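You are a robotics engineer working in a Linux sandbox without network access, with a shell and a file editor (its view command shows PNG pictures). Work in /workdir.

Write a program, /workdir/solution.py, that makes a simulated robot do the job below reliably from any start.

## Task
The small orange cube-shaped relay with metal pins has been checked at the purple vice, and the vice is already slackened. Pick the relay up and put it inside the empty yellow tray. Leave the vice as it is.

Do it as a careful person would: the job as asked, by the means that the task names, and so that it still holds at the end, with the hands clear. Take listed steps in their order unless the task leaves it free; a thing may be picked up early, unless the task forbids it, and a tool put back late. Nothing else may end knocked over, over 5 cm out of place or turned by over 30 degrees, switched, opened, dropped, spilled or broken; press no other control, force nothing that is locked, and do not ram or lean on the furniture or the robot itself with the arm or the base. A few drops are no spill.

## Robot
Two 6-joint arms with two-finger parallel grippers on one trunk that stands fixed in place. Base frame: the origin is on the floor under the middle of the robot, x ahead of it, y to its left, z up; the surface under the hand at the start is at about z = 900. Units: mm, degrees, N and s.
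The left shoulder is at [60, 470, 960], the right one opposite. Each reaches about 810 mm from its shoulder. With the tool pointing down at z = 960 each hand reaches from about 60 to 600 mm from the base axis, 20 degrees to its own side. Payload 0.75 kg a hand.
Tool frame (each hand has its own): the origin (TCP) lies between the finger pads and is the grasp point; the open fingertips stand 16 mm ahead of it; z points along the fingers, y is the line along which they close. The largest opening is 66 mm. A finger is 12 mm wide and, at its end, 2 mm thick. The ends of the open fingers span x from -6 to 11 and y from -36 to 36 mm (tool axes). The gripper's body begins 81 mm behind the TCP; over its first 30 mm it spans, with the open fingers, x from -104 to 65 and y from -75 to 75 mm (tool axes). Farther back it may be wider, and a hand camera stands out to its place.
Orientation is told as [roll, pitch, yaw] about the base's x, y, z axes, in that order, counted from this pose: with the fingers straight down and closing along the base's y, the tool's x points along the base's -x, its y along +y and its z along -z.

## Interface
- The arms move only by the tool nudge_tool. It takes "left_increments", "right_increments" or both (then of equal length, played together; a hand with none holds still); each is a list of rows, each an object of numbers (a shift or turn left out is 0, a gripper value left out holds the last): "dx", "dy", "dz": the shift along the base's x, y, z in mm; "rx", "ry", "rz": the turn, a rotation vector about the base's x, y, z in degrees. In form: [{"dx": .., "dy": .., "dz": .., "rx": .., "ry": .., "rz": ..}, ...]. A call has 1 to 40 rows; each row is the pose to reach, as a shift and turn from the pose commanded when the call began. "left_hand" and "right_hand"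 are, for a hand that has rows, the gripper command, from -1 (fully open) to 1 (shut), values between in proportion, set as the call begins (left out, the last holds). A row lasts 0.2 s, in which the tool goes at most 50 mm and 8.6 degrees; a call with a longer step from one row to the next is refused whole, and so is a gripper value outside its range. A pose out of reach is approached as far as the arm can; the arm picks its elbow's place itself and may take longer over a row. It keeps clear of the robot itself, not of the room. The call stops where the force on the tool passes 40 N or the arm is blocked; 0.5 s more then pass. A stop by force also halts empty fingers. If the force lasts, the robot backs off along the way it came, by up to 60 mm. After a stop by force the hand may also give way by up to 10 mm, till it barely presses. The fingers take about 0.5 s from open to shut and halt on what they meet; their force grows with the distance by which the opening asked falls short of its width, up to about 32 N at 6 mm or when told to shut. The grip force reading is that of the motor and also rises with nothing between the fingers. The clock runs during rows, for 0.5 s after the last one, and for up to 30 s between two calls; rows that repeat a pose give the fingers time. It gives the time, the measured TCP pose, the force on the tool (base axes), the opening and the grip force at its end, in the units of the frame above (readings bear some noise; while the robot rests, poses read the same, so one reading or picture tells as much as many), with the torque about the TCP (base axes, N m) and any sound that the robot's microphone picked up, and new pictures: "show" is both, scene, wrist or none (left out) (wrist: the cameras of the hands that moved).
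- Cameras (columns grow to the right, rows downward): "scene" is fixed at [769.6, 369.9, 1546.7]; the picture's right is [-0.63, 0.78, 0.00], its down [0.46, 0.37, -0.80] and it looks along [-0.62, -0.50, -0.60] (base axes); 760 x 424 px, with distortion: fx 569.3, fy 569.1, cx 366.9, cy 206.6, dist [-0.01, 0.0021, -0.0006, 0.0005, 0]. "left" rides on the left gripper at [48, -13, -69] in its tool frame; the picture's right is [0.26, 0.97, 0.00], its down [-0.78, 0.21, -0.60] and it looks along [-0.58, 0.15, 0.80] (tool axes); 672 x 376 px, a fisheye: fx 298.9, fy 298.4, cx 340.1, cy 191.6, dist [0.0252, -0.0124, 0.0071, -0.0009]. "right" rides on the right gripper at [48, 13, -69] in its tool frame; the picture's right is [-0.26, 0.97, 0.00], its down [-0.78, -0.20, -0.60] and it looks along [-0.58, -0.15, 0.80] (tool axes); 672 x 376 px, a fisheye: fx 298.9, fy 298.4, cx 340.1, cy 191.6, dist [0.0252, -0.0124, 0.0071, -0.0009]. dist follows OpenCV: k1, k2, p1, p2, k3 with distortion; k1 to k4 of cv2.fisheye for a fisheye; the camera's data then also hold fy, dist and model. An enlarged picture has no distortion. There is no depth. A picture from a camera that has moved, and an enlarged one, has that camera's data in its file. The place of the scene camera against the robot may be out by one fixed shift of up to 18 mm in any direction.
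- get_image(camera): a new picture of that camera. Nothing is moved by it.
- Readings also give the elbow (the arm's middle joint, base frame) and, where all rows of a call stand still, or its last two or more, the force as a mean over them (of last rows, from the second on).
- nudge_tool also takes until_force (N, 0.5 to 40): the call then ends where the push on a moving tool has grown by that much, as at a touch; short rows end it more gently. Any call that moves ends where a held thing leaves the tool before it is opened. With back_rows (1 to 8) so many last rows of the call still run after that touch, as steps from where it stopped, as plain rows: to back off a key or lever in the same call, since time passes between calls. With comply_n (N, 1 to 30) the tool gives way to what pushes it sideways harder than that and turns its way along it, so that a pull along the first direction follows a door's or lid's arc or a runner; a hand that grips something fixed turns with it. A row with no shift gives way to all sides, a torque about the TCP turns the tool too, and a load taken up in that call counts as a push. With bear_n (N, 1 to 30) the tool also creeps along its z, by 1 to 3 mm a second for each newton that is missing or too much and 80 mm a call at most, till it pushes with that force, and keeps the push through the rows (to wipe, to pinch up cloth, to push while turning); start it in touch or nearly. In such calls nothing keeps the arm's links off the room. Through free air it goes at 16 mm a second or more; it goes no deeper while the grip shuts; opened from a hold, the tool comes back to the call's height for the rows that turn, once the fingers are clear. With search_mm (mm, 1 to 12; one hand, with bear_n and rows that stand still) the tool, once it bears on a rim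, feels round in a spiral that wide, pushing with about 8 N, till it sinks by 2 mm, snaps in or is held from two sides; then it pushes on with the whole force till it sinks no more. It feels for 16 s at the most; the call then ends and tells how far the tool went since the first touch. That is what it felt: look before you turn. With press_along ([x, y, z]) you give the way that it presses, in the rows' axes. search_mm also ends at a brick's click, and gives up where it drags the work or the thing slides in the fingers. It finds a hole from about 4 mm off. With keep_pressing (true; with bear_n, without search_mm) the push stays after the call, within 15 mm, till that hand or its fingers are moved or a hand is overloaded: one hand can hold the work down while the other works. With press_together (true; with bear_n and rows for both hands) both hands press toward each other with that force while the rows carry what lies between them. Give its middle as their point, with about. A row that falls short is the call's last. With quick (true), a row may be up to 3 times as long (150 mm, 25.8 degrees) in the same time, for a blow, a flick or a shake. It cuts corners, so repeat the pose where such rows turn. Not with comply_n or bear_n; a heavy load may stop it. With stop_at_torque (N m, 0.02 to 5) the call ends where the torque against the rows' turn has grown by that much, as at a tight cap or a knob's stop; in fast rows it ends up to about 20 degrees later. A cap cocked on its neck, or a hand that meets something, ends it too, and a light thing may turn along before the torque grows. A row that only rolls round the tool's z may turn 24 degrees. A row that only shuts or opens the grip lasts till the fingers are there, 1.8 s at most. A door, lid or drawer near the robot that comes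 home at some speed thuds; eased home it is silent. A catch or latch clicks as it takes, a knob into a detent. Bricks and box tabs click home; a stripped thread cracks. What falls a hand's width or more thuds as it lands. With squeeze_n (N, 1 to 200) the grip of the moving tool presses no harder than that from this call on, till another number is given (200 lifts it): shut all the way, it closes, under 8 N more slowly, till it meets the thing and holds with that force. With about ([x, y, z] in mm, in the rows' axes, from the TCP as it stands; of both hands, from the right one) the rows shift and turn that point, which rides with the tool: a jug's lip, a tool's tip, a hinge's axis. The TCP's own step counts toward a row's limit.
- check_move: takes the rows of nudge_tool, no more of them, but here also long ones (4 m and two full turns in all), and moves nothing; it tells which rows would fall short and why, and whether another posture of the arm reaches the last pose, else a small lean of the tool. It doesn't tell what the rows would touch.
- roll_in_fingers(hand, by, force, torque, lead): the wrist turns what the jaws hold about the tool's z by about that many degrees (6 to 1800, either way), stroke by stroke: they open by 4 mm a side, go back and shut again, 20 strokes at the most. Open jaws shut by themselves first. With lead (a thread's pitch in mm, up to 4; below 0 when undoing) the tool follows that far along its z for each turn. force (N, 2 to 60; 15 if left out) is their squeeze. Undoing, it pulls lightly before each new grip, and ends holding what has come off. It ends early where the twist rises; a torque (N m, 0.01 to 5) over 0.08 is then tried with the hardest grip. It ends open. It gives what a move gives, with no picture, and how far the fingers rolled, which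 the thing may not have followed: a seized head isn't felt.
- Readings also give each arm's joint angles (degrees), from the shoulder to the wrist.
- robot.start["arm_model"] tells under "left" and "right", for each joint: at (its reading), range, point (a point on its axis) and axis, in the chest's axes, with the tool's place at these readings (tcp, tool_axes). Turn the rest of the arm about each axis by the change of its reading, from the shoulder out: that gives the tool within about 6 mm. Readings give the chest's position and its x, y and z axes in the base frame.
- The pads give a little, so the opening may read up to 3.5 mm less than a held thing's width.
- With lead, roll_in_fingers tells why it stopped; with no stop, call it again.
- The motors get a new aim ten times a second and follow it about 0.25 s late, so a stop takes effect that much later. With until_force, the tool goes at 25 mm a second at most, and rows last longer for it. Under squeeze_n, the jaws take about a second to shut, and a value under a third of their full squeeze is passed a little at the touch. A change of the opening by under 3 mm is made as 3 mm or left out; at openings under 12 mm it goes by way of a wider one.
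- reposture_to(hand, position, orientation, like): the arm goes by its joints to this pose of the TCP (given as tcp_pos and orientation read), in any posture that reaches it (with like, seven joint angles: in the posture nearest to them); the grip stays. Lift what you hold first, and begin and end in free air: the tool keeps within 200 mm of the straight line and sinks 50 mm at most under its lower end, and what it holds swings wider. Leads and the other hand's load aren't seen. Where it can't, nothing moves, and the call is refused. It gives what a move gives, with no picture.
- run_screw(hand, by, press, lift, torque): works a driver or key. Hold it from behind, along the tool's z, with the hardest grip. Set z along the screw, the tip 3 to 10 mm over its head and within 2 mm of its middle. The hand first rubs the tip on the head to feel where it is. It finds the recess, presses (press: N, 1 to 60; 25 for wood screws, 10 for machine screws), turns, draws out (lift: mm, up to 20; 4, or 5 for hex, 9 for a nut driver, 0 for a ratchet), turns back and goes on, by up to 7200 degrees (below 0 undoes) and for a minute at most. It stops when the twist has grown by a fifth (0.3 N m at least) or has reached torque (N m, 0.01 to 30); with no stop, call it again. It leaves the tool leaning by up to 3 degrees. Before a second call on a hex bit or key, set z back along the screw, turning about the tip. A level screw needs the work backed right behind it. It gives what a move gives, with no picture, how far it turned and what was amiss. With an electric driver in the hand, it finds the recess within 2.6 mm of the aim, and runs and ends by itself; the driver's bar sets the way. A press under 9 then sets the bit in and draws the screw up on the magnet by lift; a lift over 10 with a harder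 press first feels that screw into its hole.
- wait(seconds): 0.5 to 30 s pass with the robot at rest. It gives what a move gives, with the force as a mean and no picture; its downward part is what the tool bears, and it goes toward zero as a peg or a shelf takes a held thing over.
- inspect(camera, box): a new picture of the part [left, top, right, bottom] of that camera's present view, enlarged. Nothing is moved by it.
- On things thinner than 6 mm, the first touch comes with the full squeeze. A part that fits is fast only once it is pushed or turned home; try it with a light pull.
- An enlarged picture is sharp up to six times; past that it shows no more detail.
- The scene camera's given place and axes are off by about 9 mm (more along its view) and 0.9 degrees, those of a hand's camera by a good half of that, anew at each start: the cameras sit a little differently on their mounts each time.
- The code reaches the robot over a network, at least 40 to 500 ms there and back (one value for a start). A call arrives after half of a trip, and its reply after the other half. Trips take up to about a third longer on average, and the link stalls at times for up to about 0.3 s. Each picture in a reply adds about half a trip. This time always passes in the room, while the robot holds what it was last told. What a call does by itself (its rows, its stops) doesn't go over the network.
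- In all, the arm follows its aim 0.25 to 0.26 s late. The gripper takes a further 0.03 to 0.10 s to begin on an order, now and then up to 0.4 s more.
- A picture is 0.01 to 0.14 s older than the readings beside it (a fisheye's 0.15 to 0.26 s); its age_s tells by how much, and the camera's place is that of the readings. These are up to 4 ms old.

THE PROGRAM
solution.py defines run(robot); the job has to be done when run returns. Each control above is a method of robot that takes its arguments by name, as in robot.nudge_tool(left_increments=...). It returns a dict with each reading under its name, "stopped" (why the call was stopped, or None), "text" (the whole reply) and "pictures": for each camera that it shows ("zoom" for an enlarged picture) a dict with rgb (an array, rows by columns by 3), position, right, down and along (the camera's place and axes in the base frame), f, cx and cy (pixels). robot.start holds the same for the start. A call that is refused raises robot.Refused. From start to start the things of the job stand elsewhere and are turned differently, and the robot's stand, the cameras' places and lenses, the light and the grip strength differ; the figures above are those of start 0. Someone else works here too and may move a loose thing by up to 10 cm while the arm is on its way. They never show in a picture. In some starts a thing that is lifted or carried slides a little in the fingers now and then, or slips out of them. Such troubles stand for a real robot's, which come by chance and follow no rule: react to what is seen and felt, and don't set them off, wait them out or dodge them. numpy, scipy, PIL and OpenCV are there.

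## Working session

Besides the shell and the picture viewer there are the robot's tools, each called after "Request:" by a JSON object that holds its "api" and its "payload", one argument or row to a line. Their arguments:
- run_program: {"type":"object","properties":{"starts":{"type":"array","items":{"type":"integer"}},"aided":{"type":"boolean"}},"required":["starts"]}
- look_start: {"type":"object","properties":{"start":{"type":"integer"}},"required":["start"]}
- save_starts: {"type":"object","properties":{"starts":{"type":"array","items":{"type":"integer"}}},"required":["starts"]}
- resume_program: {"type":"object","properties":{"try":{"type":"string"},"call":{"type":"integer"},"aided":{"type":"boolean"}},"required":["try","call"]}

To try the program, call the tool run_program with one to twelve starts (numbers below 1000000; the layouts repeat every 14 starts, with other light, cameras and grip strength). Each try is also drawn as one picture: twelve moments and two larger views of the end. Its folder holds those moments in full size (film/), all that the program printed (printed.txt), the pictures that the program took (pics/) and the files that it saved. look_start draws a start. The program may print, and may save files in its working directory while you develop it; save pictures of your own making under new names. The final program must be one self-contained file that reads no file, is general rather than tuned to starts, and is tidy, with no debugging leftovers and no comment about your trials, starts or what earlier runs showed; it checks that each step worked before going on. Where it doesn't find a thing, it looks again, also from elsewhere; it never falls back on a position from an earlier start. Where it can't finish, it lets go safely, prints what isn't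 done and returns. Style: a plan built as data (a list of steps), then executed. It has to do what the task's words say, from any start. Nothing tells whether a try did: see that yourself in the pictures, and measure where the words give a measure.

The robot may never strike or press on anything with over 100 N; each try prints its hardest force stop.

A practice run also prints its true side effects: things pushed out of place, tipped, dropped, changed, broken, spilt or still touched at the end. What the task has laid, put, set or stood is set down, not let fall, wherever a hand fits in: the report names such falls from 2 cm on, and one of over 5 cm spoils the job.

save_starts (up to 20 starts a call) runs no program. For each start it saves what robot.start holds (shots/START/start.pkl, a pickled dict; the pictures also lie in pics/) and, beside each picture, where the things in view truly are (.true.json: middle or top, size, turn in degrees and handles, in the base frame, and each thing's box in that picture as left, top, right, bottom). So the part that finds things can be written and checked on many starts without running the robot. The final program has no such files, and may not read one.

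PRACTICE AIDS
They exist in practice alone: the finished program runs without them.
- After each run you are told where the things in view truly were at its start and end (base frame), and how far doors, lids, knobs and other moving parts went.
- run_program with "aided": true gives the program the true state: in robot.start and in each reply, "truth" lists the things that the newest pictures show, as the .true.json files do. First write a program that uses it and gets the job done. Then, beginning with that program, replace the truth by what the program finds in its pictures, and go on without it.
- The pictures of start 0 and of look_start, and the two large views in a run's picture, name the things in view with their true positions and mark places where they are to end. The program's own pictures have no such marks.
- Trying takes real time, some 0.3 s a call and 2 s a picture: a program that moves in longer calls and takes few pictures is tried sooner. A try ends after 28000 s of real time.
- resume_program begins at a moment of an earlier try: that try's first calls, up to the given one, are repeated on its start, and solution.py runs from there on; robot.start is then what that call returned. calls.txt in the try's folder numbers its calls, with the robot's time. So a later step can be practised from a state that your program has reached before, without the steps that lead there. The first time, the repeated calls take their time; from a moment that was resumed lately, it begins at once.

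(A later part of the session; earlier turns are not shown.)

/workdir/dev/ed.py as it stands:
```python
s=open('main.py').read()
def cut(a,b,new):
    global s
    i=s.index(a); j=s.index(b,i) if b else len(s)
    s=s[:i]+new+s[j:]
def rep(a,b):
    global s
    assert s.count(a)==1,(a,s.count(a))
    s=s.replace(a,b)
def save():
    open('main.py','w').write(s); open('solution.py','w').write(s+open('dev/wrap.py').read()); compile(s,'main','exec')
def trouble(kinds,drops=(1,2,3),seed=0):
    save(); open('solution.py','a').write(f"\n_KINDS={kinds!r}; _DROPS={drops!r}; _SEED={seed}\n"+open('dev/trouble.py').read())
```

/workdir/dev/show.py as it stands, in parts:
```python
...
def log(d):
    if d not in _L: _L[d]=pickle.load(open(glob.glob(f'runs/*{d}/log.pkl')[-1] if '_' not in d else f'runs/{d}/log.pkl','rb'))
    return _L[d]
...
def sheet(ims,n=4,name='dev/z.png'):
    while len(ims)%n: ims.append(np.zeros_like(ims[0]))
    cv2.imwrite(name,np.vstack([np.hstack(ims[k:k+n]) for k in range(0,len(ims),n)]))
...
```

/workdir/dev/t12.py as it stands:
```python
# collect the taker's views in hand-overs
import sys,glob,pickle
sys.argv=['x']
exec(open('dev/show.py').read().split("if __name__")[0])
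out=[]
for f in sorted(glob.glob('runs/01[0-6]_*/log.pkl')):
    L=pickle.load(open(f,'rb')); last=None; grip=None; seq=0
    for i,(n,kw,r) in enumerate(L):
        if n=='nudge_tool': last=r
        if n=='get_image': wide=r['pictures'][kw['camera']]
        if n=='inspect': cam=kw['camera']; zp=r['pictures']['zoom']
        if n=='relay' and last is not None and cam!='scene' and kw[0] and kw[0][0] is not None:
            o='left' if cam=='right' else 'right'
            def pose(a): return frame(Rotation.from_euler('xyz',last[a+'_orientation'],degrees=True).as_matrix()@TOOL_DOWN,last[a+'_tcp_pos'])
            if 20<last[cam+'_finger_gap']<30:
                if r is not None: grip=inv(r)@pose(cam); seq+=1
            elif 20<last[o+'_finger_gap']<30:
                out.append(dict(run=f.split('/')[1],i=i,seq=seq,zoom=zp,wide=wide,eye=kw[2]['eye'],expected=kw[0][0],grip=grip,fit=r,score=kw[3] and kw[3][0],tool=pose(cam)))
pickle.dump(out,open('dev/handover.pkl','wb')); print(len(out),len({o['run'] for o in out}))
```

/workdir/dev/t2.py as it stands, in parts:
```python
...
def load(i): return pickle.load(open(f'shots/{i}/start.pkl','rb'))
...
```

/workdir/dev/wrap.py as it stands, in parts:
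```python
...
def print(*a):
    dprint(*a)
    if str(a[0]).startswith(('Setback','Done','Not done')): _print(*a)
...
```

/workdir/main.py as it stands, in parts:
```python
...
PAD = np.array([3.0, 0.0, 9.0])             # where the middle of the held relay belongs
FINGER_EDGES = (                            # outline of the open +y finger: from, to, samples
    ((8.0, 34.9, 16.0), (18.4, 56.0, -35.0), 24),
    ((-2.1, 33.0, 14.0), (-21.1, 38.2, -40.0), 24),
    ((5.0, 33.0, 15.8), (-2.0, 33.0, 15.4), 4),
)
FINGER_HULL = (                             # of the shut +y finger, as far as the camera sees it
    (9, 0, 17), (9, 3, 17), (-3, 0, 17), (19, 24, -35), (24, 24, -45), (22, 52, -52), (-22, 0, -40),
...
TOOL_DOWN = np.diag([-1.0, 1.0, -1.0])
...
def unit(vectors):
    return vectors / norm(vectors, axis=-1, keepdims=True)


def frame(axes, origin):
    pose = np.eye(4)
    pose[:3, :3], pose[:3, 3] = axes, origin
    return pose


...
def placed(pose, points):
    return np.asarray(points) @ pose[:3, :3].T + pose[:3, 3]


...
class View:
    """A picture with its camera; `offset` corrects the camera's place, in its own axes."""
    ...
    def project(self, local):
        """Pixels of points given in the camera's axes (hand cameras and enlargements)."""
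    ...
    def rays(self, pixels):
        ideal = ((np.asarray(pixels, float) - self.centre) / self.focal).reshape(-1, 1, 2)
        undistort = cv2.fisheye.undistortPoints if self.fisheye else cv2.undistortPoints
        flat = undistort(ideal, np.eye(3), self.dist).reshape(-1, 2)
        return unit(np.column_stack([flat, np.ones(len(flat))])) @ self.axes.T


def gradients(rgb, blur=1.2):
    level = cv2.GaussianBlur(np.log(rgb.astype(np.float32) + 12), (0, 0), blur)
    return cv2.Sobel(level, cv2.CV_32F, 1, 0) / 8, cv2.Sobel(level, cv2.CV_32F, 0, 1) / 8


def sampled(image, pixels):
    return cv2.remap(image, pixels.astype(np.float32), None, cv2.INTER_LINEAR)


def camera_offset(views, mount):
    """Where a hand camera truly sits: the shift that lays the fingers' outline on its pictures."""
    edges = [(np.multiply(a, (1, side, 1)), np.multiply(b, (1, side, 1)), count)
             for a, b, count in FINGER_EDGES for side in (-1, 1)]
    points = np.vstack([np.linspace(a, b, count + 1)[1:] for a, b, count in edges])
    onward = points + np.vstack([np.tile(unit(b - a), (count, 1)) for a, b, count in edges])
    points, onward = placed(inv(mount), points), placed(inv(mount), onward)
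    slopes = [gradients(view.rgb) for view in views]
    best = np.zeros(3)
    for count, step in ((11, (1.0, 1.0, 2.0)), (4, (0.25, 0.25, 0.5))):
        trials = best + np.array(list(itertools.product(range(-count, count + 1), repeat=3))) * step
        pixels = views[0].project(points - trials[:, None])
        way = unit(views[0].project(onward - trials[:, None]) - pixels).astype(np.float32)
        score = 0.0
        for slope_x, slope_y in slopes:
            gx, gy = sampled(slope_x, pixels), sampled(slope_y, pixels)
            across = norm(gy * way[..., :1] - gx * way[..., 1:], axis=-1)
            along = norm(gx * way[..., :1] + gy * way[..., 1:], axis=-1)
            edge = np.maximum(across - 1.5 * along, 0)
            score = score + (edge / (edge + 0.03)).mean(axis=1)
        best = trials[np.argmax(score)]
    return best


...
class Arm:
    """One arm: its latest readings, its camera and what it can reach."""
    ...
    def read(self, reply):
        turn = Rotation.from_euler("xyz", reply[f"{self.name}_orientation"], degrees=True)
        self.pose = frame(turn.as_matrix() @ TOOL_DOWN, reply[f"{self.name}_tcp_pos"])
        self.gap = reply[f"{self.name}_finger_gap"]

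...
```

View /workdir/dev/z.png

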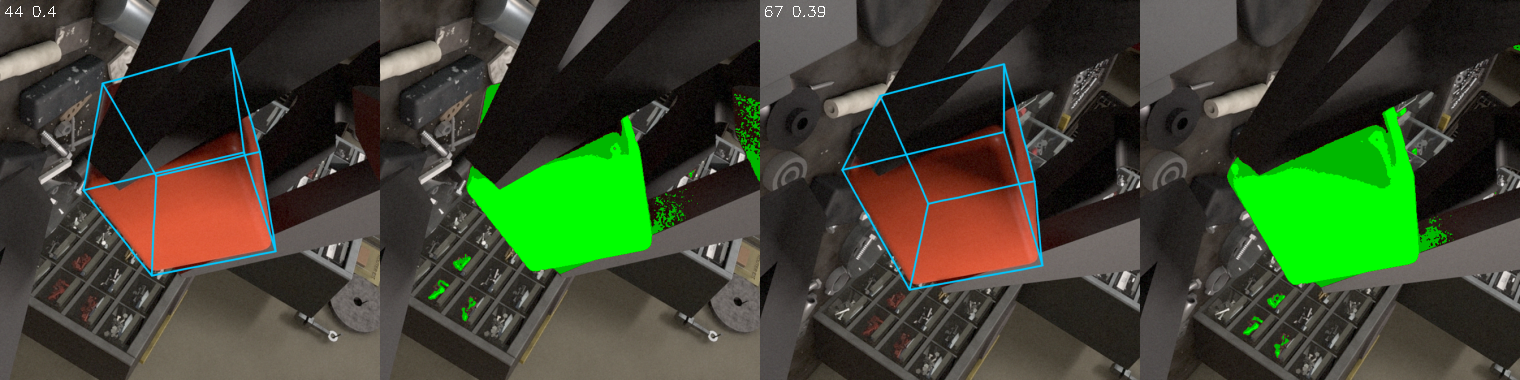

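```bash
cd /workdir && grep -E "pad in|offset|relay\[" runs/018_start307/dev.txt | cut -c1-120 | head -40; sed -i "s/runs\/01\[0-6\]_/runs\/01[0-8]_/" dev/t12.py && python3 dev/t12.py
```

```text
      relay[2] [341.7, 66.1, 1070.6] rot [0.5, -1.6, -0.8] score 0.54
      offset [-0.25  0.    8.  ]
      relay[11] [337.0, 73.9, 1073.3] rot [0.7, -5.3, -2.1] score 0.62
      offset [ 2.   -2.75 17.  ]
      relay[15] [341.7, 75.6, 1066.9] rot [1.9, -5.4, -0.9] score 0.62
      relay[19] [342.5, 75.4, 1063.5] rot [2.3, -6.5, -0.6] score 0.64
      relay[23] [340.8, 74.8, 1064.0] rot [3.0, -6.0, -2.0] score 0.58
      pad in relay [ 1.6 -1.1  1.3] pins [-1. -0. -0.]
      relay[28] [342.3, 78.8, 1099.2] rot [2.4, -3.3, -2.0] score 0.61
      pad in relay [ 1.  -3.6  0.4] z [ 0.62  0.02 -0.78]
      relay[32] [431.4, 0.4, 1142.6] rot [6.9, -47.3, -86.6] score 0.61
      pad in relay [ 0.7 -3.5  0.7] z [ 0.61  0.02 -0.79]
      offset [ 6.   -2.25  7.  ]
      relay[36] [445.8, 9.2, 1162.6] rot [3.1, -42.7, -85.6] score 0.52
      offset [ 6.   -2.25  7.5 ]
      relay[40] [442.2, 7.1, 1159.9] rot [0.3, -41.6, -83.4] score 0.49
      relay[44] None score 0.40
      relay[51] [416.9, -38.6, 1146.6] rot [5.3, -47.3, -90.6] score 0.61
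      pad in relay [ 0.7 -3.5  0.7] z [ 0.61  0.01 -0.79]
      relay[55] [425.1, -27.6, 1166.9] rot [2.9, -41.5, -89.6] score 0.52
      relay[59] [427.0, -29.5, 1166.1] rot [1.2, -41.8, -88.5] score 0.54
      relay[63] [422.8, -32.8, 1166.8] rot [-2.7, -42.2, -86.9] score 0.48
      relay[67] None score 0.39
      relay[74] [420.0, 34.7, 1134.8] rot [4.6, -46.0, -88.9] score 0.61
      pad in relay [ 0.7 -3.7  0.7] z [ 0.61 -0.02 -0.8 ]
      relay[78] [429.3, 44.5, 1152.7] rot [0.4, -41.2, -89.0] score 0.60
      relay[82] [427.1, 42.5, 1152.5] rot [-1.5, -41.6, -89.9] score 0.50
      relay[86] [431.4, 44.1, 1149.2] rot [-0.5, -41.9, -89.2] score 0.40
      relay[90] [429.2, 42.8, 1152.0] rot [-1.7, -43.1, -89.1] score 0.45
      pad in relay [-3.5  1.2 -3.3] pins [-1. -0. -0.]
      relay[98] [368.1, -290.2, 1117.2] rot [-42.1, -82.7, -47.4] score 0.59
      pad in relay [-1.4  0.4  0. ] z [-0.99  0.11  0.01]
      relay[103] [391.6, -230.1, 995.5] rot [-42.4, -82.7, -42.3] score 0.63
      pad in relay [-1.4  0.5 -0. ] z [-0.99  0.1  -0.  ]
      relay[116] [409.8, -238.8, 932.0] rot [-4.2, 0.4, 32.9] score 0.52
263 54
```

```bash
cd /workdir && cat > dev/t18.py <<'E'
import re,glob,numpy as np
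rows=[]
for f in sorted(glob.glob('runs/01[0-9]_*/dev.txt')):
    t=open(f).read().split('close in with the other hand')[0]
    offs=[np.array(m.split(),float) for m in re.findall(r'offset \[(.*?)\]',t)]
    p=re.findall(r'pad in relay \[(.*?)\] z',t)
    if len(offs)>=2 and p:
        y=float(p[0].split()[1]); rows.append((*offs[1],np.linalg.norm(offs[0]-offs[1]),y))
        if np.linalg.norm(offs[0]-offs[1])>2.5 or abs(y)>1.8 or abs(offs[1]).max()>11: print(f.split('/')[1],offs[0],offs[1],'y',y)
R=np.array(rows); print(len(R),R.mean(0).round(1),R.std(0).round(1))
E
python3 dev/t18.py; cat > dev/t19.py <<'E'
import sys; run,cam=sys.argv[1:3]; sys.argv=['x']
exec(open('dev/show.py').read().split("if __name__")[0])
L=log(run); ims=[]
pics=[(r['pictures'][cam]) for n,kw,r in L if n=='get_image' and kw['camera']==cam][:2]
import json,PIL.Image
st=sorted(glob.glob(f'runs/{run}/pics/*{cam}.png'))[0]; print(st)
S=pickle.load(open('shots/4/start.pkl','rb')); mount=Arm(cam,S).mount
p0=dict(pics[0],rgb=np.array(PIL.Image.open(st).convert('RGB')))
views=[View(p) for p in [p0]+pics]
for v in views:
    o=camera_offset([v],mount); print(o)
    im=(255*(v.rgb[:,:,::-1]/255.)**.55).astype(np.uint8).copy()
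    for off,c in((camera_offset(views,mount),(0,0,255)),(camera_offset(views[:2],mount),(0,255,0))):
      for a,b,n in FINGER_EDGES:
        for side in(-1,1):
            for q in v.project(placed(inv(mount),np.linspace(a,b,8)*(1,side,1))-off): cv2.circle(im,q.round().astype(int).tolist(),1,c,-1)
    ims.append(im[120:,80:600])
sheet(ims,3)
E
python3 dev/t19.py 018_start307 left
```

```text
011_start36 [ 1.5 -1.   1.5] [ 2.25  0.25 -2.  ] y -1.0
013_start100 [ 4.5 -2.5 -6. ] [ 4.25 -3.25 -3.5 ] y -0.5
013_start105 [ 1.    5.25 16.  ] [ 1.    4.75 17.  ] y -0.1
013_start108 [0.5 2.  7. ] [ 2.75 -1.   16.5 ] y -3.2
013_start109 [  3.75  -4.   -12.  ] [  3.75  -4.   -12.  ] y -0.5
013_start110 [ 1.5   0.25 11.5 ] [ 1.5   0.25 11.5 ] y -0.1
014_start3 [ -1.25   1.25 -11.5 ] [ 0.25 -0.5  -5.  ] y -2.8
015_start9 [ 1.25  1.25 -8.5 ] [ 1.25  1.   -8.  ] y -3.6
016_start210 [-4.   2.  11.5] [-4.   2.  11.5] y -0.5
018_start302 [-0.75 -3.5  12.  ] [-0.75 -3.5  12.  ] y -0.2
018_start307 [-0.25  0.    8.  ] [ 2.   -2.75 17.  ] y -3.6
018_start310 [  1.    -3.75 -11.  ] [  1.    -3.75 -11.5 ] y -0.4
83 [ 1.   0.1  0.5  0.6 -0.4] [2.8 2.4 6.3 1.7 0.8]Traceback (most recent call last):
  File "/workdir/dev/t19.py", line 3, in <module>
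    L=log(run); ims=[]
  File "<string>", line 5, in log
TypeError: argument of type 'function' is not iterable
```

View /workdir/dev/z.png

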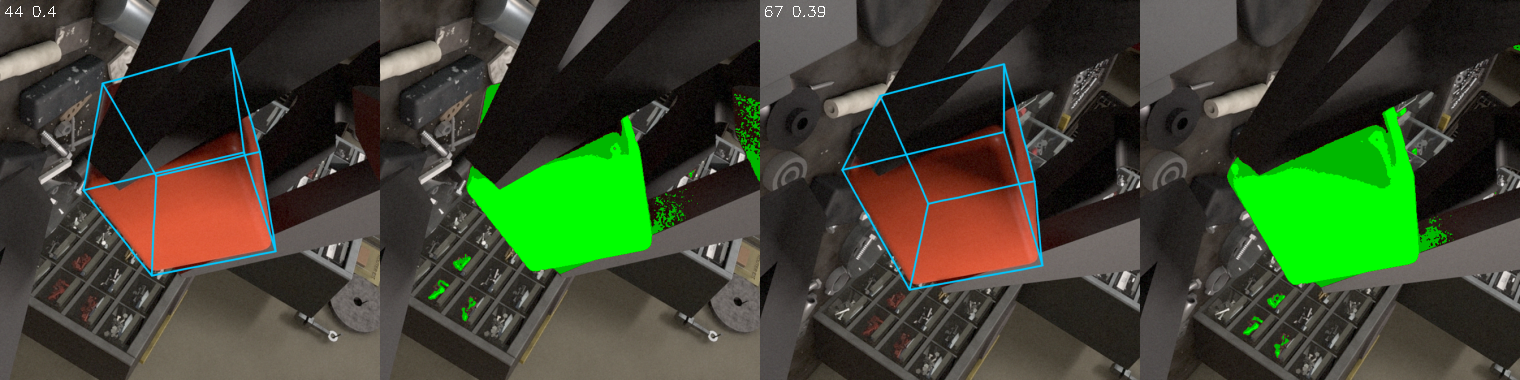

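```bash
cd /workdir && sed -i 's/_L\b/_LOGS/g' dev/show.py && head -8 dev/show.py | tail -6; grep -n "_L\b" main.py | head -3; grep -n "^def log\|^_L" main.py solution.py | head; sed -i 's/^L=log(run)/LL=log(run)/; s/in L if/in LL if/; s/run,cam=sys.argv/RUN,cam=sys.argv/; s/log(run)/log(RUN)/; s/{run}/{RUN}/' dev/t19.py; python3 dev/t19.py 018_start307 left; cp dev/z.png dev/za.png; python3 dev/t19.py 013_start108 left; python3 -c "
import cv2,numpy as np
cv2.imwrite('dev/z.png',np.vstack([cv2.imread('dev/za.png'),cv2.imread('dev/z.png')]))"
```

```text
_LOGS={}
def log(d):
    if d not in _LOGS: _LOGS[d]=pickle.load(open(glob.glob(f'runs/*{d}/log.pkl')[-1] if '_' not in d else f'runs/{d}/log.pkl','rb'))
    return _LOGS[d]
def zoomview(L,i):
    j=i
solution.py:1187:_LOG = []
runs/018_start307/pics/000_left.png
[ 0.25 -1.    7.  ]
[ 2.5   1.75 -1.  ]
[ 3.    2.25 -2.5 ]
runs/013_start108/pics/000_left.png
[1.5  1.75 6.5 ]
[1.75 1.75 6.5 ]
[1.75 1.   8.  ]
```

View /workdir/dev/z.png

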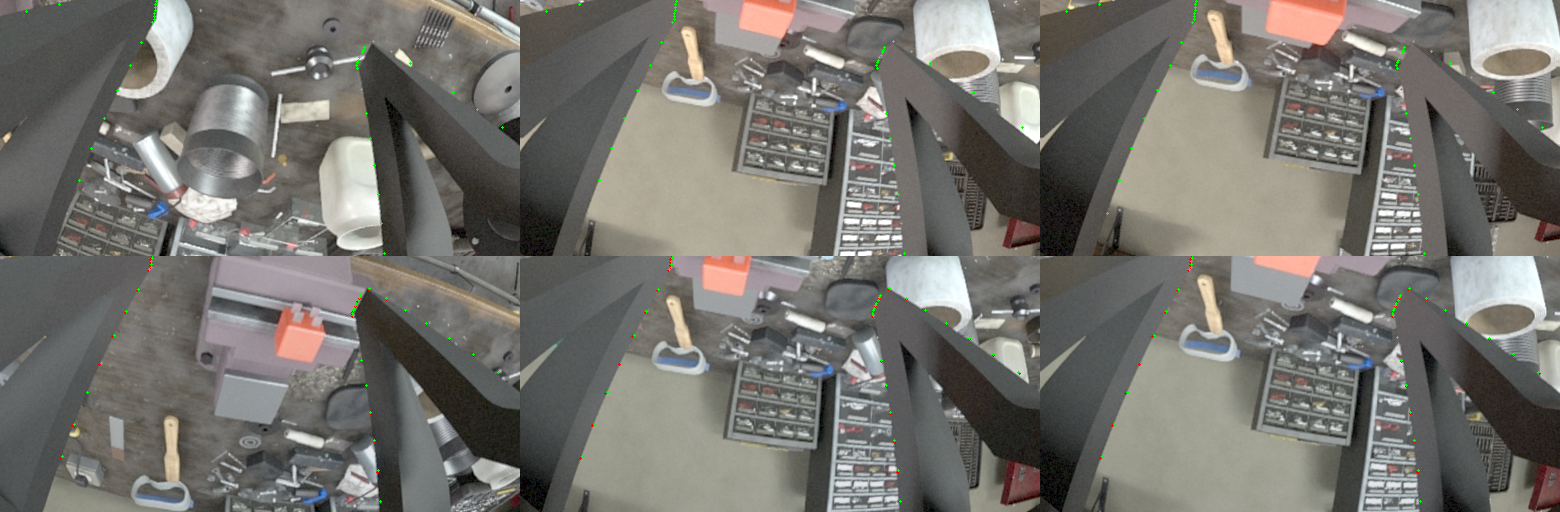

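```bash
cd /workdir && cat > dev/t20.py <<'E'
import sys; sys.argv=['x']
exec(open('dev/show.py').read().split("if __name__")[0])
import PIL.Image
D=[]
for f in sorted(glob.glob('runs/01[0-9]_*/log.pkl')):
    L=pickle.load(open(f,'rb')); RUN=f.split('/')[1]
    for cam in('left','right'):
        pics=[];mounts=[];last=None
        for n,kw,r in L:
            if n=='nudge_tool': last=r
            if n=='get_image' and kw['camera']==cam and last is not None:
                p=r['pictures'][cam]
                pose=frame(Rotation.from_euler('xyz',last[cam+'_orientation'],degrees=True).as_matrix()@TOOL_DOWN,last[cam+'_tcp_pos'])
                mounts.append(inv(pose)@View(p).stated)
                if last[cam+'_finger_gap']>65: pics.append(p)
        if len(pics)<3: continue
        j=__import__('json').load(open(f'runs/{RUN}/pics/000_{cam}.json'))
        p0=dict(pics[0],rgb=np.array(PIL.Image.open(f'runs/{RUN}/pics/000_{cam}.png').convert('RGB')))
        M=np.array(mounts); m=frame(Rotation.from_matrix(M[:,:3,:3]).mean().as_matrix(),np.median(M[:,:3,3],axis=0))
        D.append(dict(run=RUN,cam=cam,mount=m,pics=[p0]+pics[:6]))
pickle.dump(D,open('dev/fingers.pkl','wb')); print(len(D)); print(np.std([d['mount'][:3,3] for d in D if d['cam']=='left'],axis=0))
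E
python3 dev/t20.py; cat > dev/t21.py <<'E'
import sys; want=[a.split(':') for a in sys.argv[1:]]; sys.argv=['x']
exec(open('dev/show.py').read().split("if __name__")[0])
D=pickle.load(open('dev/fingers.pkl','rb')); ims=[]
for RUN,cam in want:
    d=next(d for d in D if d['run']==RUN and d['cam']==cam); views=[View(p) for p in d['pics']]; mount=d['mount']
    print(RUN,[camera_offset([v],mount).tolist() for v in views],camera_offset(views,mount))
    v=views[2]; im=cv2.resize((255*(np.mean([w.rgb for w in views[:3]],axis=0)[:,:,::-1]/255.)**.5).astype(np.uint8),None,fx=1.5,fy=1.5)
    for off,c in((camera_offset(views[:3],mount),(0,0,255)),(camera_offset(views[:1],mount),(0,255,0))):
      for a,b,n in FINGER_EDGES:
        for side in(-1,1):
            for q in v.project(placed(inv(mount),np.linspace(a,b,10)*(1,side,1))-off): cv2.circle(im,(q*1.5).round().astype(int).tolist(),2,c,-1)
    ims.append(im[90:,100:900])
sheet(ims,2)
E
python3 dev/t21.py 018_start307:left 013_start108:left 014_start3:left 015_start9:left
```

```text
138
[0.48792135 0.54917122 0.44555507]
018_start307 [[2.0, -3.0, 17.5], [0.25, -0.25, 8.5], [2.25, -3.0, 17.5], [2.0, 3.0, 0.0], [-0.5, 0.5, 7.0]] [ 2.25 -2.75 17.  ]
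013_start108 [[0.25, 2.25, 7.5], [1.5, 3.5, 4.0], [0.5, 2.0, 8.0], [0.25, 1.5, 8.5], [0.25, 2.25, 7.0]] [0.25 2.   7.5 ]
014_start3 [[-1.25, 1.25, -11.0], [0.5, -0.5, -5.0], [0.25, -0.75, -4.0], [0.25, -0.5, -4.5], [-1.25, 1.25, -11.5], [-1.25, 1.25, -12.0]] [ -1.25   1.25 -11.  ]
015_start9 [[-0.25, 2.5, -15.0], [1.5, 5.25, -23.5], [-3.25, 0.0, -4.5], [-3.25, 0.5, -6.0], [-0.25, 2.25, -14.5], [-0.25, 2.75, -15.5], [0.0, 2.5, -15.0]] [ -0.25   2.75 -15.5 ]
```

View /workdir/dev/z.png

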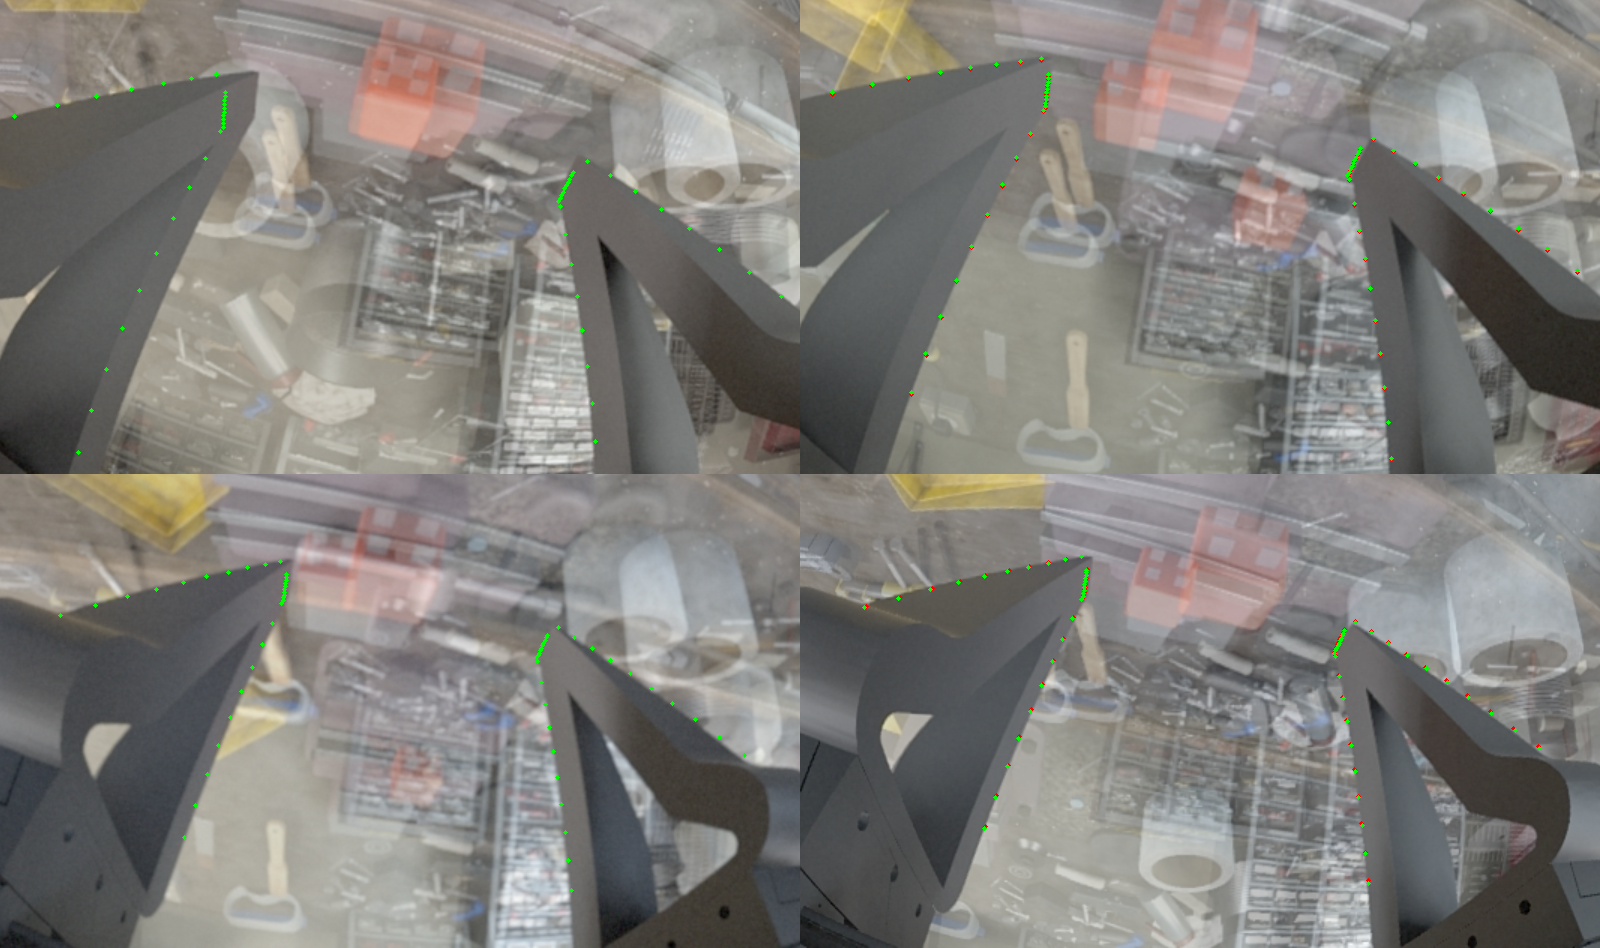

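```bash
cd /workdir && cat > dev/t22.py <<'E'
import sys,pickle,time
from multiprocessing import Pool
exec(open('main.py').read())
cv2.setNumThreads(1)
D=pickle.load(open('dev/fingers.pkl','rb'))
def est(views,mount,mode):
    edges = [(np.multiply(a, (1, side, 1)), np.multiply(b, (1, side, 1)), count)
             for a, b, count in FINGER_EDGES for side in (-1, 1)]
    points = np.vstack([np.linspace(a, b, count + 1)[1:] for a, b, count in edges])
    onward = points + np.vstack([np.tile(unit(b - a), (count, 1)) for a, b, count in edges])
    inner=np.column_stack([0*points[:,0],np.sign(points[:,1])*42,0*points[:,0]-25])
    points, onward, inner = placed(inv(mount), points), placed(inv(mount), onward), placed(inv(mount),inner)
    P=views[0].project(points); way=unit(views[0].project(onward)-P); nrm=way[:,::-1]*(1,-1)
    nrm*=np.sign(((P-views[0].project(inner))*nrm).sum(1))[:,None]
    if mode=='meanpol': slopes=[gradients(np.mean([v.rgb for v in views],axis=0).mean(-1))]
    else: slopes=[gradients(v.rgb if mode=='abs' else v.rgb.mean(-1)) for v in views]
    best=np.zeros((1,3))
    for count, step in ((11, 1.0), (2, 0.4), (2, 0.15)):
        grid = np.array(list(itertools.product(range(-count, count + 1), repeat=3))) * (step, step, 2 * step)
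        trials = (best[:, None] + grid).reshape(-1, 3)
        pixels = views[0].project(points - trials[:, None]); score=0
        for sx,sy in slopes:
            gx,gy=sampled(sx,pixels),sampled(sy,pixels)
            if mode=='abs':
                across=norm(gx*nrm[:,:1]+gy*nrm[:,1:],axis=-1); along=norm(gx*way[:,:1]+gy*way[:,1:],axis=-1); k=0.03
            else:
                across=gx*nrm[:,0]+gy*nrm[:,1]; along=abs(gx*way[:,0]+gy*way[:,1]); k=0.03
            e=np.maximum(across-1.5*along,0); score=score+(e/(e+k)).mean(1)
        best=trials[np.argsort(-score)[:20]]
    return best[0]
def one(d):
    V=[View(p) for p in d['pics']]; m=d['mount']; o={}
    for n in (1,2,3):
        o['old',n]=camera_offset(V[:n],m)
        for mode in('abs','pol','meanpol'): o[mode,n]=est(V[:n],m,mode)
    o['truth']=est(V,m,'pol'); return o
if __name__=='__main__':
    with Pool(2) as p: R=p.map(one,D)
    pickle.dump(R,open('dev/fingers_res.pkl','wb'))
    for k in R[0]:
        if k=='truth': continue
        e=np.array([norm(r[k]-r['truth']) for r in R]); print(k,'med',np.median(e).round(2),'>2.5:',(e>2.5).sum(),'>5:',(e>5).sum(),'max',e.max().round(1))
    print([(d['run'],d['cam'],r['truth'].round(1).tolist(),r['meanpol',3].round(1).tolist()) for d,r in zip(D,R) if norm(r['meanpol',3]-r['truth'])>2.5 or norm(r['pol',3]-r['truth'])>2.5])
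E
time OMP_NUM_THREADS=1 OPENBLAS_NUM_THREADS=1 python3 dev/t22.py
```

```text
Still running in the background as job /tmp/bash_jobs.1000/454b6ccc6db2 (pid 5929).
```

```bash
cat /tmp/bash_jobs.1000/454b6ccc6db2/stdout /tmp/bash_jobs.1000/454b6ccc6db2/stderr
```

```text
('old', 1) med 0.48 >2.5: 11 >5: 11 max 17.0
('abs', 1) med 0.5 >2.5: 11 >5: 11 max 16.9
('pol', 1) med 0.49 >2.5: 14 >5: 14 max 16.8
('meanpol', 1) med 0.49 >2.5: 14 >5: 14 max 16.8
('old', 2) med 0.34 >2.5: 10 >5: 10 max 15.9
('abs', 2) med 0.34 >2.5: 10 >5: 10 max 16.1
('pol', 2) med 0.23 >2.5: 8 >5: 8 max 16.3
('meanpol', 2) med 0.36 >2.5: 7 >5: 5 max 14.9
('old', 3) med 0.32 >2.5: 11 >5: 11 max 16.5
('abs', 3) med 0.21 >2.5: 10 >5: 10 max 16.3
('pol', 3) med 0.12 >2.5: 5 >5: 4 max 16.3
('meanpol', 3) med 0.33 >2.5: 7 >5: 4 max 14.9
[('010_start68', 'right', [-0.3, -2.1, 6.0], [-0.3, 0.0, 4.0]), ('010_start74', 'right', [2.4, 0.4, 3.7], [2.6, 3.2, 1.2]), ('011_start68', 'right', [-2.4, 3.4, -6.3], [0.6, -0.5, 5.0]), ('011_start74', 'right', [2.2, -3.6, 7.7], [1.8, -5.3, 9.6]), ('014_start4', 'right', [1.8, -2.2, 6.5], [1.8, -2.4, 6.4]), ('016_start200', 'right', [3.4, -0.9, 13.7], [3.8, 3.4, 10.0]), ('017_start27', 'right', [0.0, 1.8, 17.4], [0.0, 1.9, 17.1]), ('017_start46', 'right', [-1.0, -1.2, 5.4], [2.0, -7.0, 18.7]), ('018_start305', 'left', [1.8, 1.2, -7.7], [-0.2, -1.8, 1.0])]

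real	16m8.714s
user	19m48.712s
sys	1m8.652s
```

```bash
cd /workdir && cat > dev/t23.py <<'E'
import sys; want=[a.split(':') for a in sys.argv[1:]]; sys.argv=['x']
exec(open('dev/show.py').read().split("if __name__")[0])
D=pickle.load(open('dev/fingers.pkl','rb')); R=pickle.load(open('dev/fingers_res.pkl','rb')); ims=[]
for RUN,cam in want:
    d,r=next((d,r) for d,r in zip(D,R) if d['run']==RUN and d['cam']==cam); views=[View(p) for p in d['pics']]; mount=d['mount']
    print(RUN,'old(red)',r['old',3],'pol-all(green)',r['truth'].round(1),'mean(blue)',r['meanpol',3].round(1))
    v=views[2]; im=cv2.resize((255*(np.mean([w.rgb for w in views],axis=0)[:,:,::-1]/255.)**.5).astype(np.uint8),None,fx=1.4,fy=1.4)
    for off,c,m in((r['old',3],(0,0,255),9),(r['truth'],(0,255,0),10),(r['meanpol',3],(255,80,0),11)):
      for a,b,n in FINGER_EDGES:
        for side in(-1,1):
            for q in v.project(placed(inv(mount),np.linspace(a,b,m if n>5 else 2)*(1,side,1))-off): cv2.circle(im,(q*1.4).round().astype(int).tolist(),2,c,-1)
    ims.append(im[110:500,90:870])
sheet(ims,2)
E
python3 dev/t23.py 011_start68:right 016_start200:right 017_start46:right 017_start27:right
```

```text
011_start68 old(red) [-2.5  3.5 -6.5] pol-all(green) [-2.4  3.4 -6.3] mean(blue) [ 0.6 -0.5  5. ]
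016_start200 old(red) [0.5  5.25 0.5 ] pol-all(green) [ 3.4 -0.9 13.7] mean(blue) [ 3.8  3.4 10. ]
017_start46 old(red) [-1. -1.  5.] pol-all(green) [-1.  -1.2  5.4] mean(blue) [ 2.  -7.  18.7]
017_start27 old(red) [-3.5  9.   3. ] pol-all(green) [ 0.   1.8 17.4] mean(blue) [ 0.   1.9 17.1]
```

View /workdir/dev/z.png

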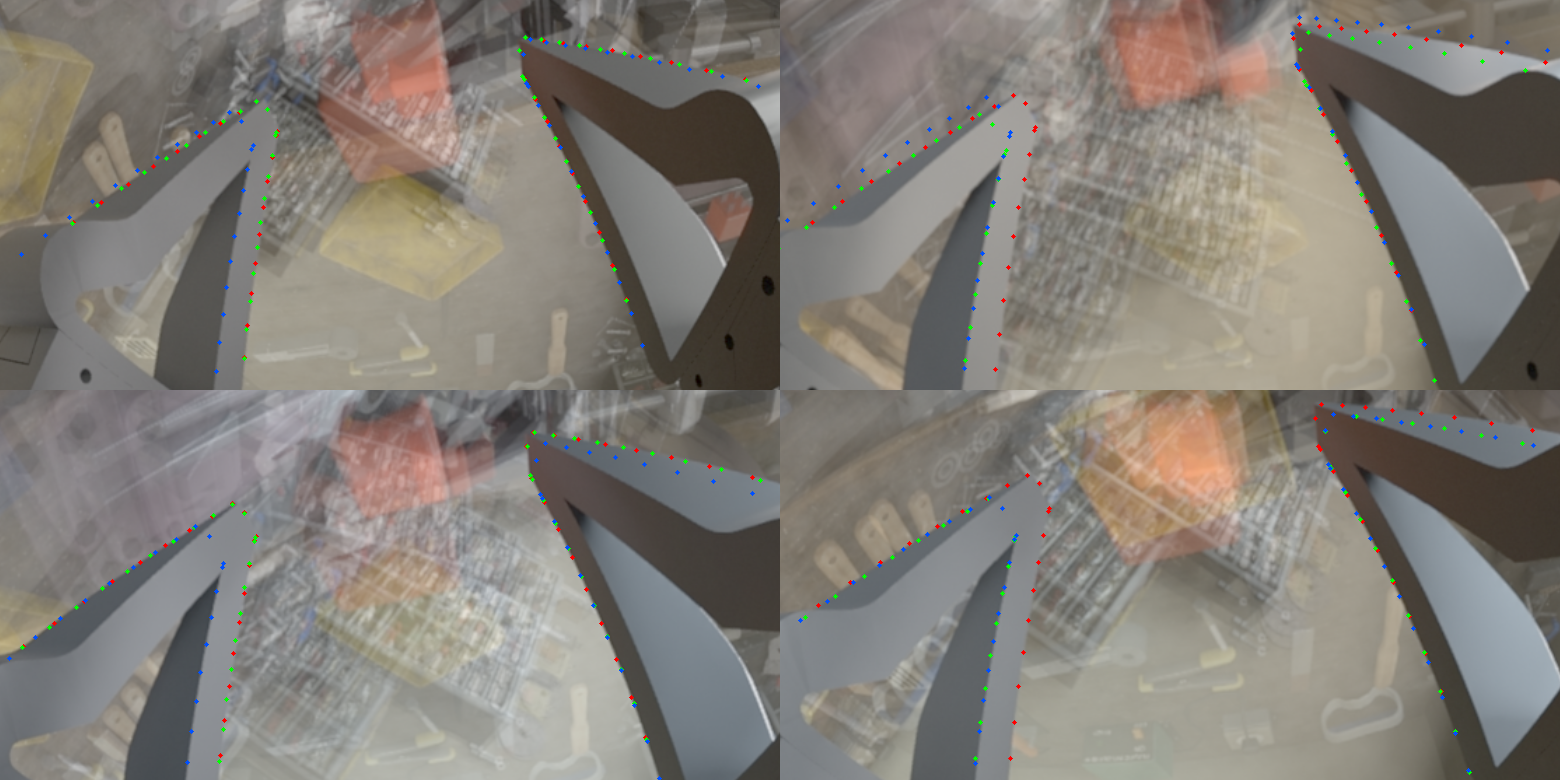

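```bash
cd /workdir && cat > dev/t24.py <<'E'
import sys; sys.argv=['x']
exec(open('dev/show.py').read().split("if __name__")[0])
from scipy.optimize import minimize
np.set_printoptions(suppress=True,precision=1)
D=pickle.load(open('dev/fingers.pkl','rb')); R=pickle.load(open('dev/fingers_res.pkl','rb'))
d,r=next((d,r) for d,r in zip(D,R) if d['run']=='011_start68' and d['cam']=='right')
v=View(d['pics'][2]); m=d['mount']; eye=placed(m,r['old',3])
def ray(c): return (v.rays([[(c[0]+90)/1.4,(c[1]+110)/1.4]])[0]@v.axes)@m[:3,:3].T
M=np.array([1,-1,1])
def tri(cl,cr):
    a,b=ray(cl)*M,ray(cr); t=np.linalg.lstsq(np.column_stack([a,-b]),eye-eye*M,rcond=None)[0]; return eye*M+t[0]*a,eye+t[1]*b
apex=np.mean(tri((247,162),(553,95)),axis=0); print('apex',tri((247,162),(553,95)))
def line(l,r_):
    n1=np.cross(ray(l[0]),ray(l[1]))*M; n2=np.cross(ray(r_[0]),ray(r_[1])); u=unit(np.cross(n1,n2)); return u*-np.sign(u[2])
u1=line(((247,162),(215,388)),((553,95),(668,358))); u2=line(((247,162),(178,255)),((553,95),(690,205))); print(u1*50,u2*50)
good=[(d,r['old',3]) for d,r in zip(D,R) if norm(r['old',3]-r['truth'])<1.5][::2]
S=[(View(d['pics'][k]),inv(d['mount']),o,gradients(d['pics'][k]['rgb'],1.5)) for d,o in good for k in (0,2)]
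def score(a,b,per=False):
    out=[]
    for w,im,o,(sx,sy) in S:
        P=np.array([w.project(placed(im,np.linspace(a,b,16)*(1,s,1))-o) for s in(-1,1)]); way=unit(np.gradient(P,axis=1)).astype(np.float32)
        gx,gy=sampled(sx,P),sampled(sy,P)
        e=np.maximum(norm(gy*way[...,:1]-gx*way[...,1:],axis=-1)-1.5*norm(gx*way[...,:1]+gy*way[...,1:],axis=-1),0); out.append((e/(e+.03)).mean(1))
    return np.mean(out,axis=0) if per else np.mean(out)
for u,L in((u1,36),(u2,24)):
    a=apex+2*u; b=apex+L*u
    f=lambda p:-score(a+(p[0],p[1],0),b+(p[2],p[3],0))
    o=minimize(f,np.zeros(4),method='Nelder-Mead',options=dict(initial_simplex=np.vstack([np.zeros(4),np.eye(4)]),xatol=.05,fatol=1e-4)); p=o.x
    print(a+(p[0],p[1],0),b+(p[2],p[3],0),round(-f(np.zeros(4)),3),round(-o.fun,3))
print([round(score(np.array(a),np.array(b)),3) for a,b,n in FINGER_EDGES])
E
OMP_NUM_THREADS=1 python3 dev/t24.py
```

```text
apex (array([ 1.6, 35.2, -2.2]), array([ 1.5, 35.2, -2.3]))
[-16.8   4.1 -46.9] [  2.8  10.8 -48.7]
[ 0.7 35.  -4.1] [ -9.9  37.8 -36. ] 0.71 0.743
[ 2.5 35.4 -4.2] [  2.7  40.4 -25.6] 0.631 0.658
[np.float32(0.754), np.float32(0.757), np.float32(0.618)]
```

```bash
cd /workdir && python3 - <<'E'
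exec(open('dev/ed.py').read())
cut("FINGER_EDGES = (","FINGER_HULL",'''FINGER_EDGES = (                            # outline and hollow of the open +y finger: from, to, samples
    ((8.0, 34.9, 16.0), (18.4, 56.0, -35.0), 20),
    ((-2.1, 33.0, 14.0), (-21.1, 38.2, -40.0), 20),
    ((5.0, 33.0, 15.8), (-2.0, 33.0, 15.4), 4),
    ((0.7, 35.0, -4.1), (-9.9, 37.8, -36.0), 14),
    ((2.5, 35.4, -4.2), (2.7, 40.4, -25.6), 10),
)
''')
rep("the shift that lays the fingers' outline on its pictures","the shift that lays the fingers' edges on its pictures")
rep('''    best = np.zeros(3)
    for count, step in ((11, (1.0, 1.0, 2.0)), (4, (0.25, 0.25, 0.5))):
        trials = best + np.array(list(itertools.product(range(-count, count + 1), repeat=3))) * step
''','''    best = np.zeros((1, 3))
    for count, step in ((12, 1.0), (3, 0.25)):
        grid = np.array(list(itertools.product(range(-count, count + 1), repeat=3))) * (step, step, 2 * step)
        trials = (best[:, None] + grid).reshape(-1, 3)
''')
rep('''        best = trials[np.argmax(score)]
    return best
''','''        best = trials[np.argsort(-score)[:8]]
    return best[0]
''')
save()
E
cat > dev/t25.py <<'E'
import sys,pickle,time
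from multiprocessing import Pool
exec(open('main.py').read())
cv2.setNumThreads(1)
D=pickle.load(open('dev/fingers.pkl','rb')); R=pickle.load(open('dev/fingers_res.pkl','rb'))
def one(d):
    V=[View(p) for p in d['pics']]; m=d['mount']
    return [camera_offset(V[:1],m),camera_offset(V[1:2],m),camera_offset(V[:3],m)]
if __name__=='__main__':
    with Pool(2) as p: N=np.array(p.map(one,D))
    pickle.dump(N,open('dev/fingers_new.pkl','wb'))
    for k in(0,1):
        e=norm(N[:,k]-N[:,2],axis=1); print('single view',k,np.median(e).round(2),(e>2.5).sum(),e.max().round(1))
    e=np.array([n[2]-r['old',3] for n,r in zip(N,R)]); print('vs old',np.median(e,axis=0),np.median(norm(e,axis=1)))
    for d,n,r in zip(D,N,R):
        if norm(n[2]-r['old',3])>2.5 or norm(n[:2]-n[2],axis=1).max()>2.5: print(d['run'],d['cam'],n.tolist(),'old',r['old',3],'pol',r['truth'].round(1))
    print(N[:,2].std(0),abs(N[:,2]).max(0))
E
time OMP_NUM_THREADS=1 OPENBLAS_NUM_THREADS=1 python3 dev/t25.py
```

```text
single view 0 0.56 0 1.8
single view 1 0.5 0 2.1
vs old [0. 0. 0.] 0.5590169943749475
018_start307 left [[-0.25, 0.25, 8.0], [0.0, -0.5, 9.5], [0.0, -0.25, 8.5]] old [ 2.  -3.  17.5] pol [-0.2  0.   8.2]
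[2.95175413 2.72609054 6.1391354 ] [ 7.5  9.  17.5]
real	4m51.559s
user	7m57.336s
sys	0m57.111s
```

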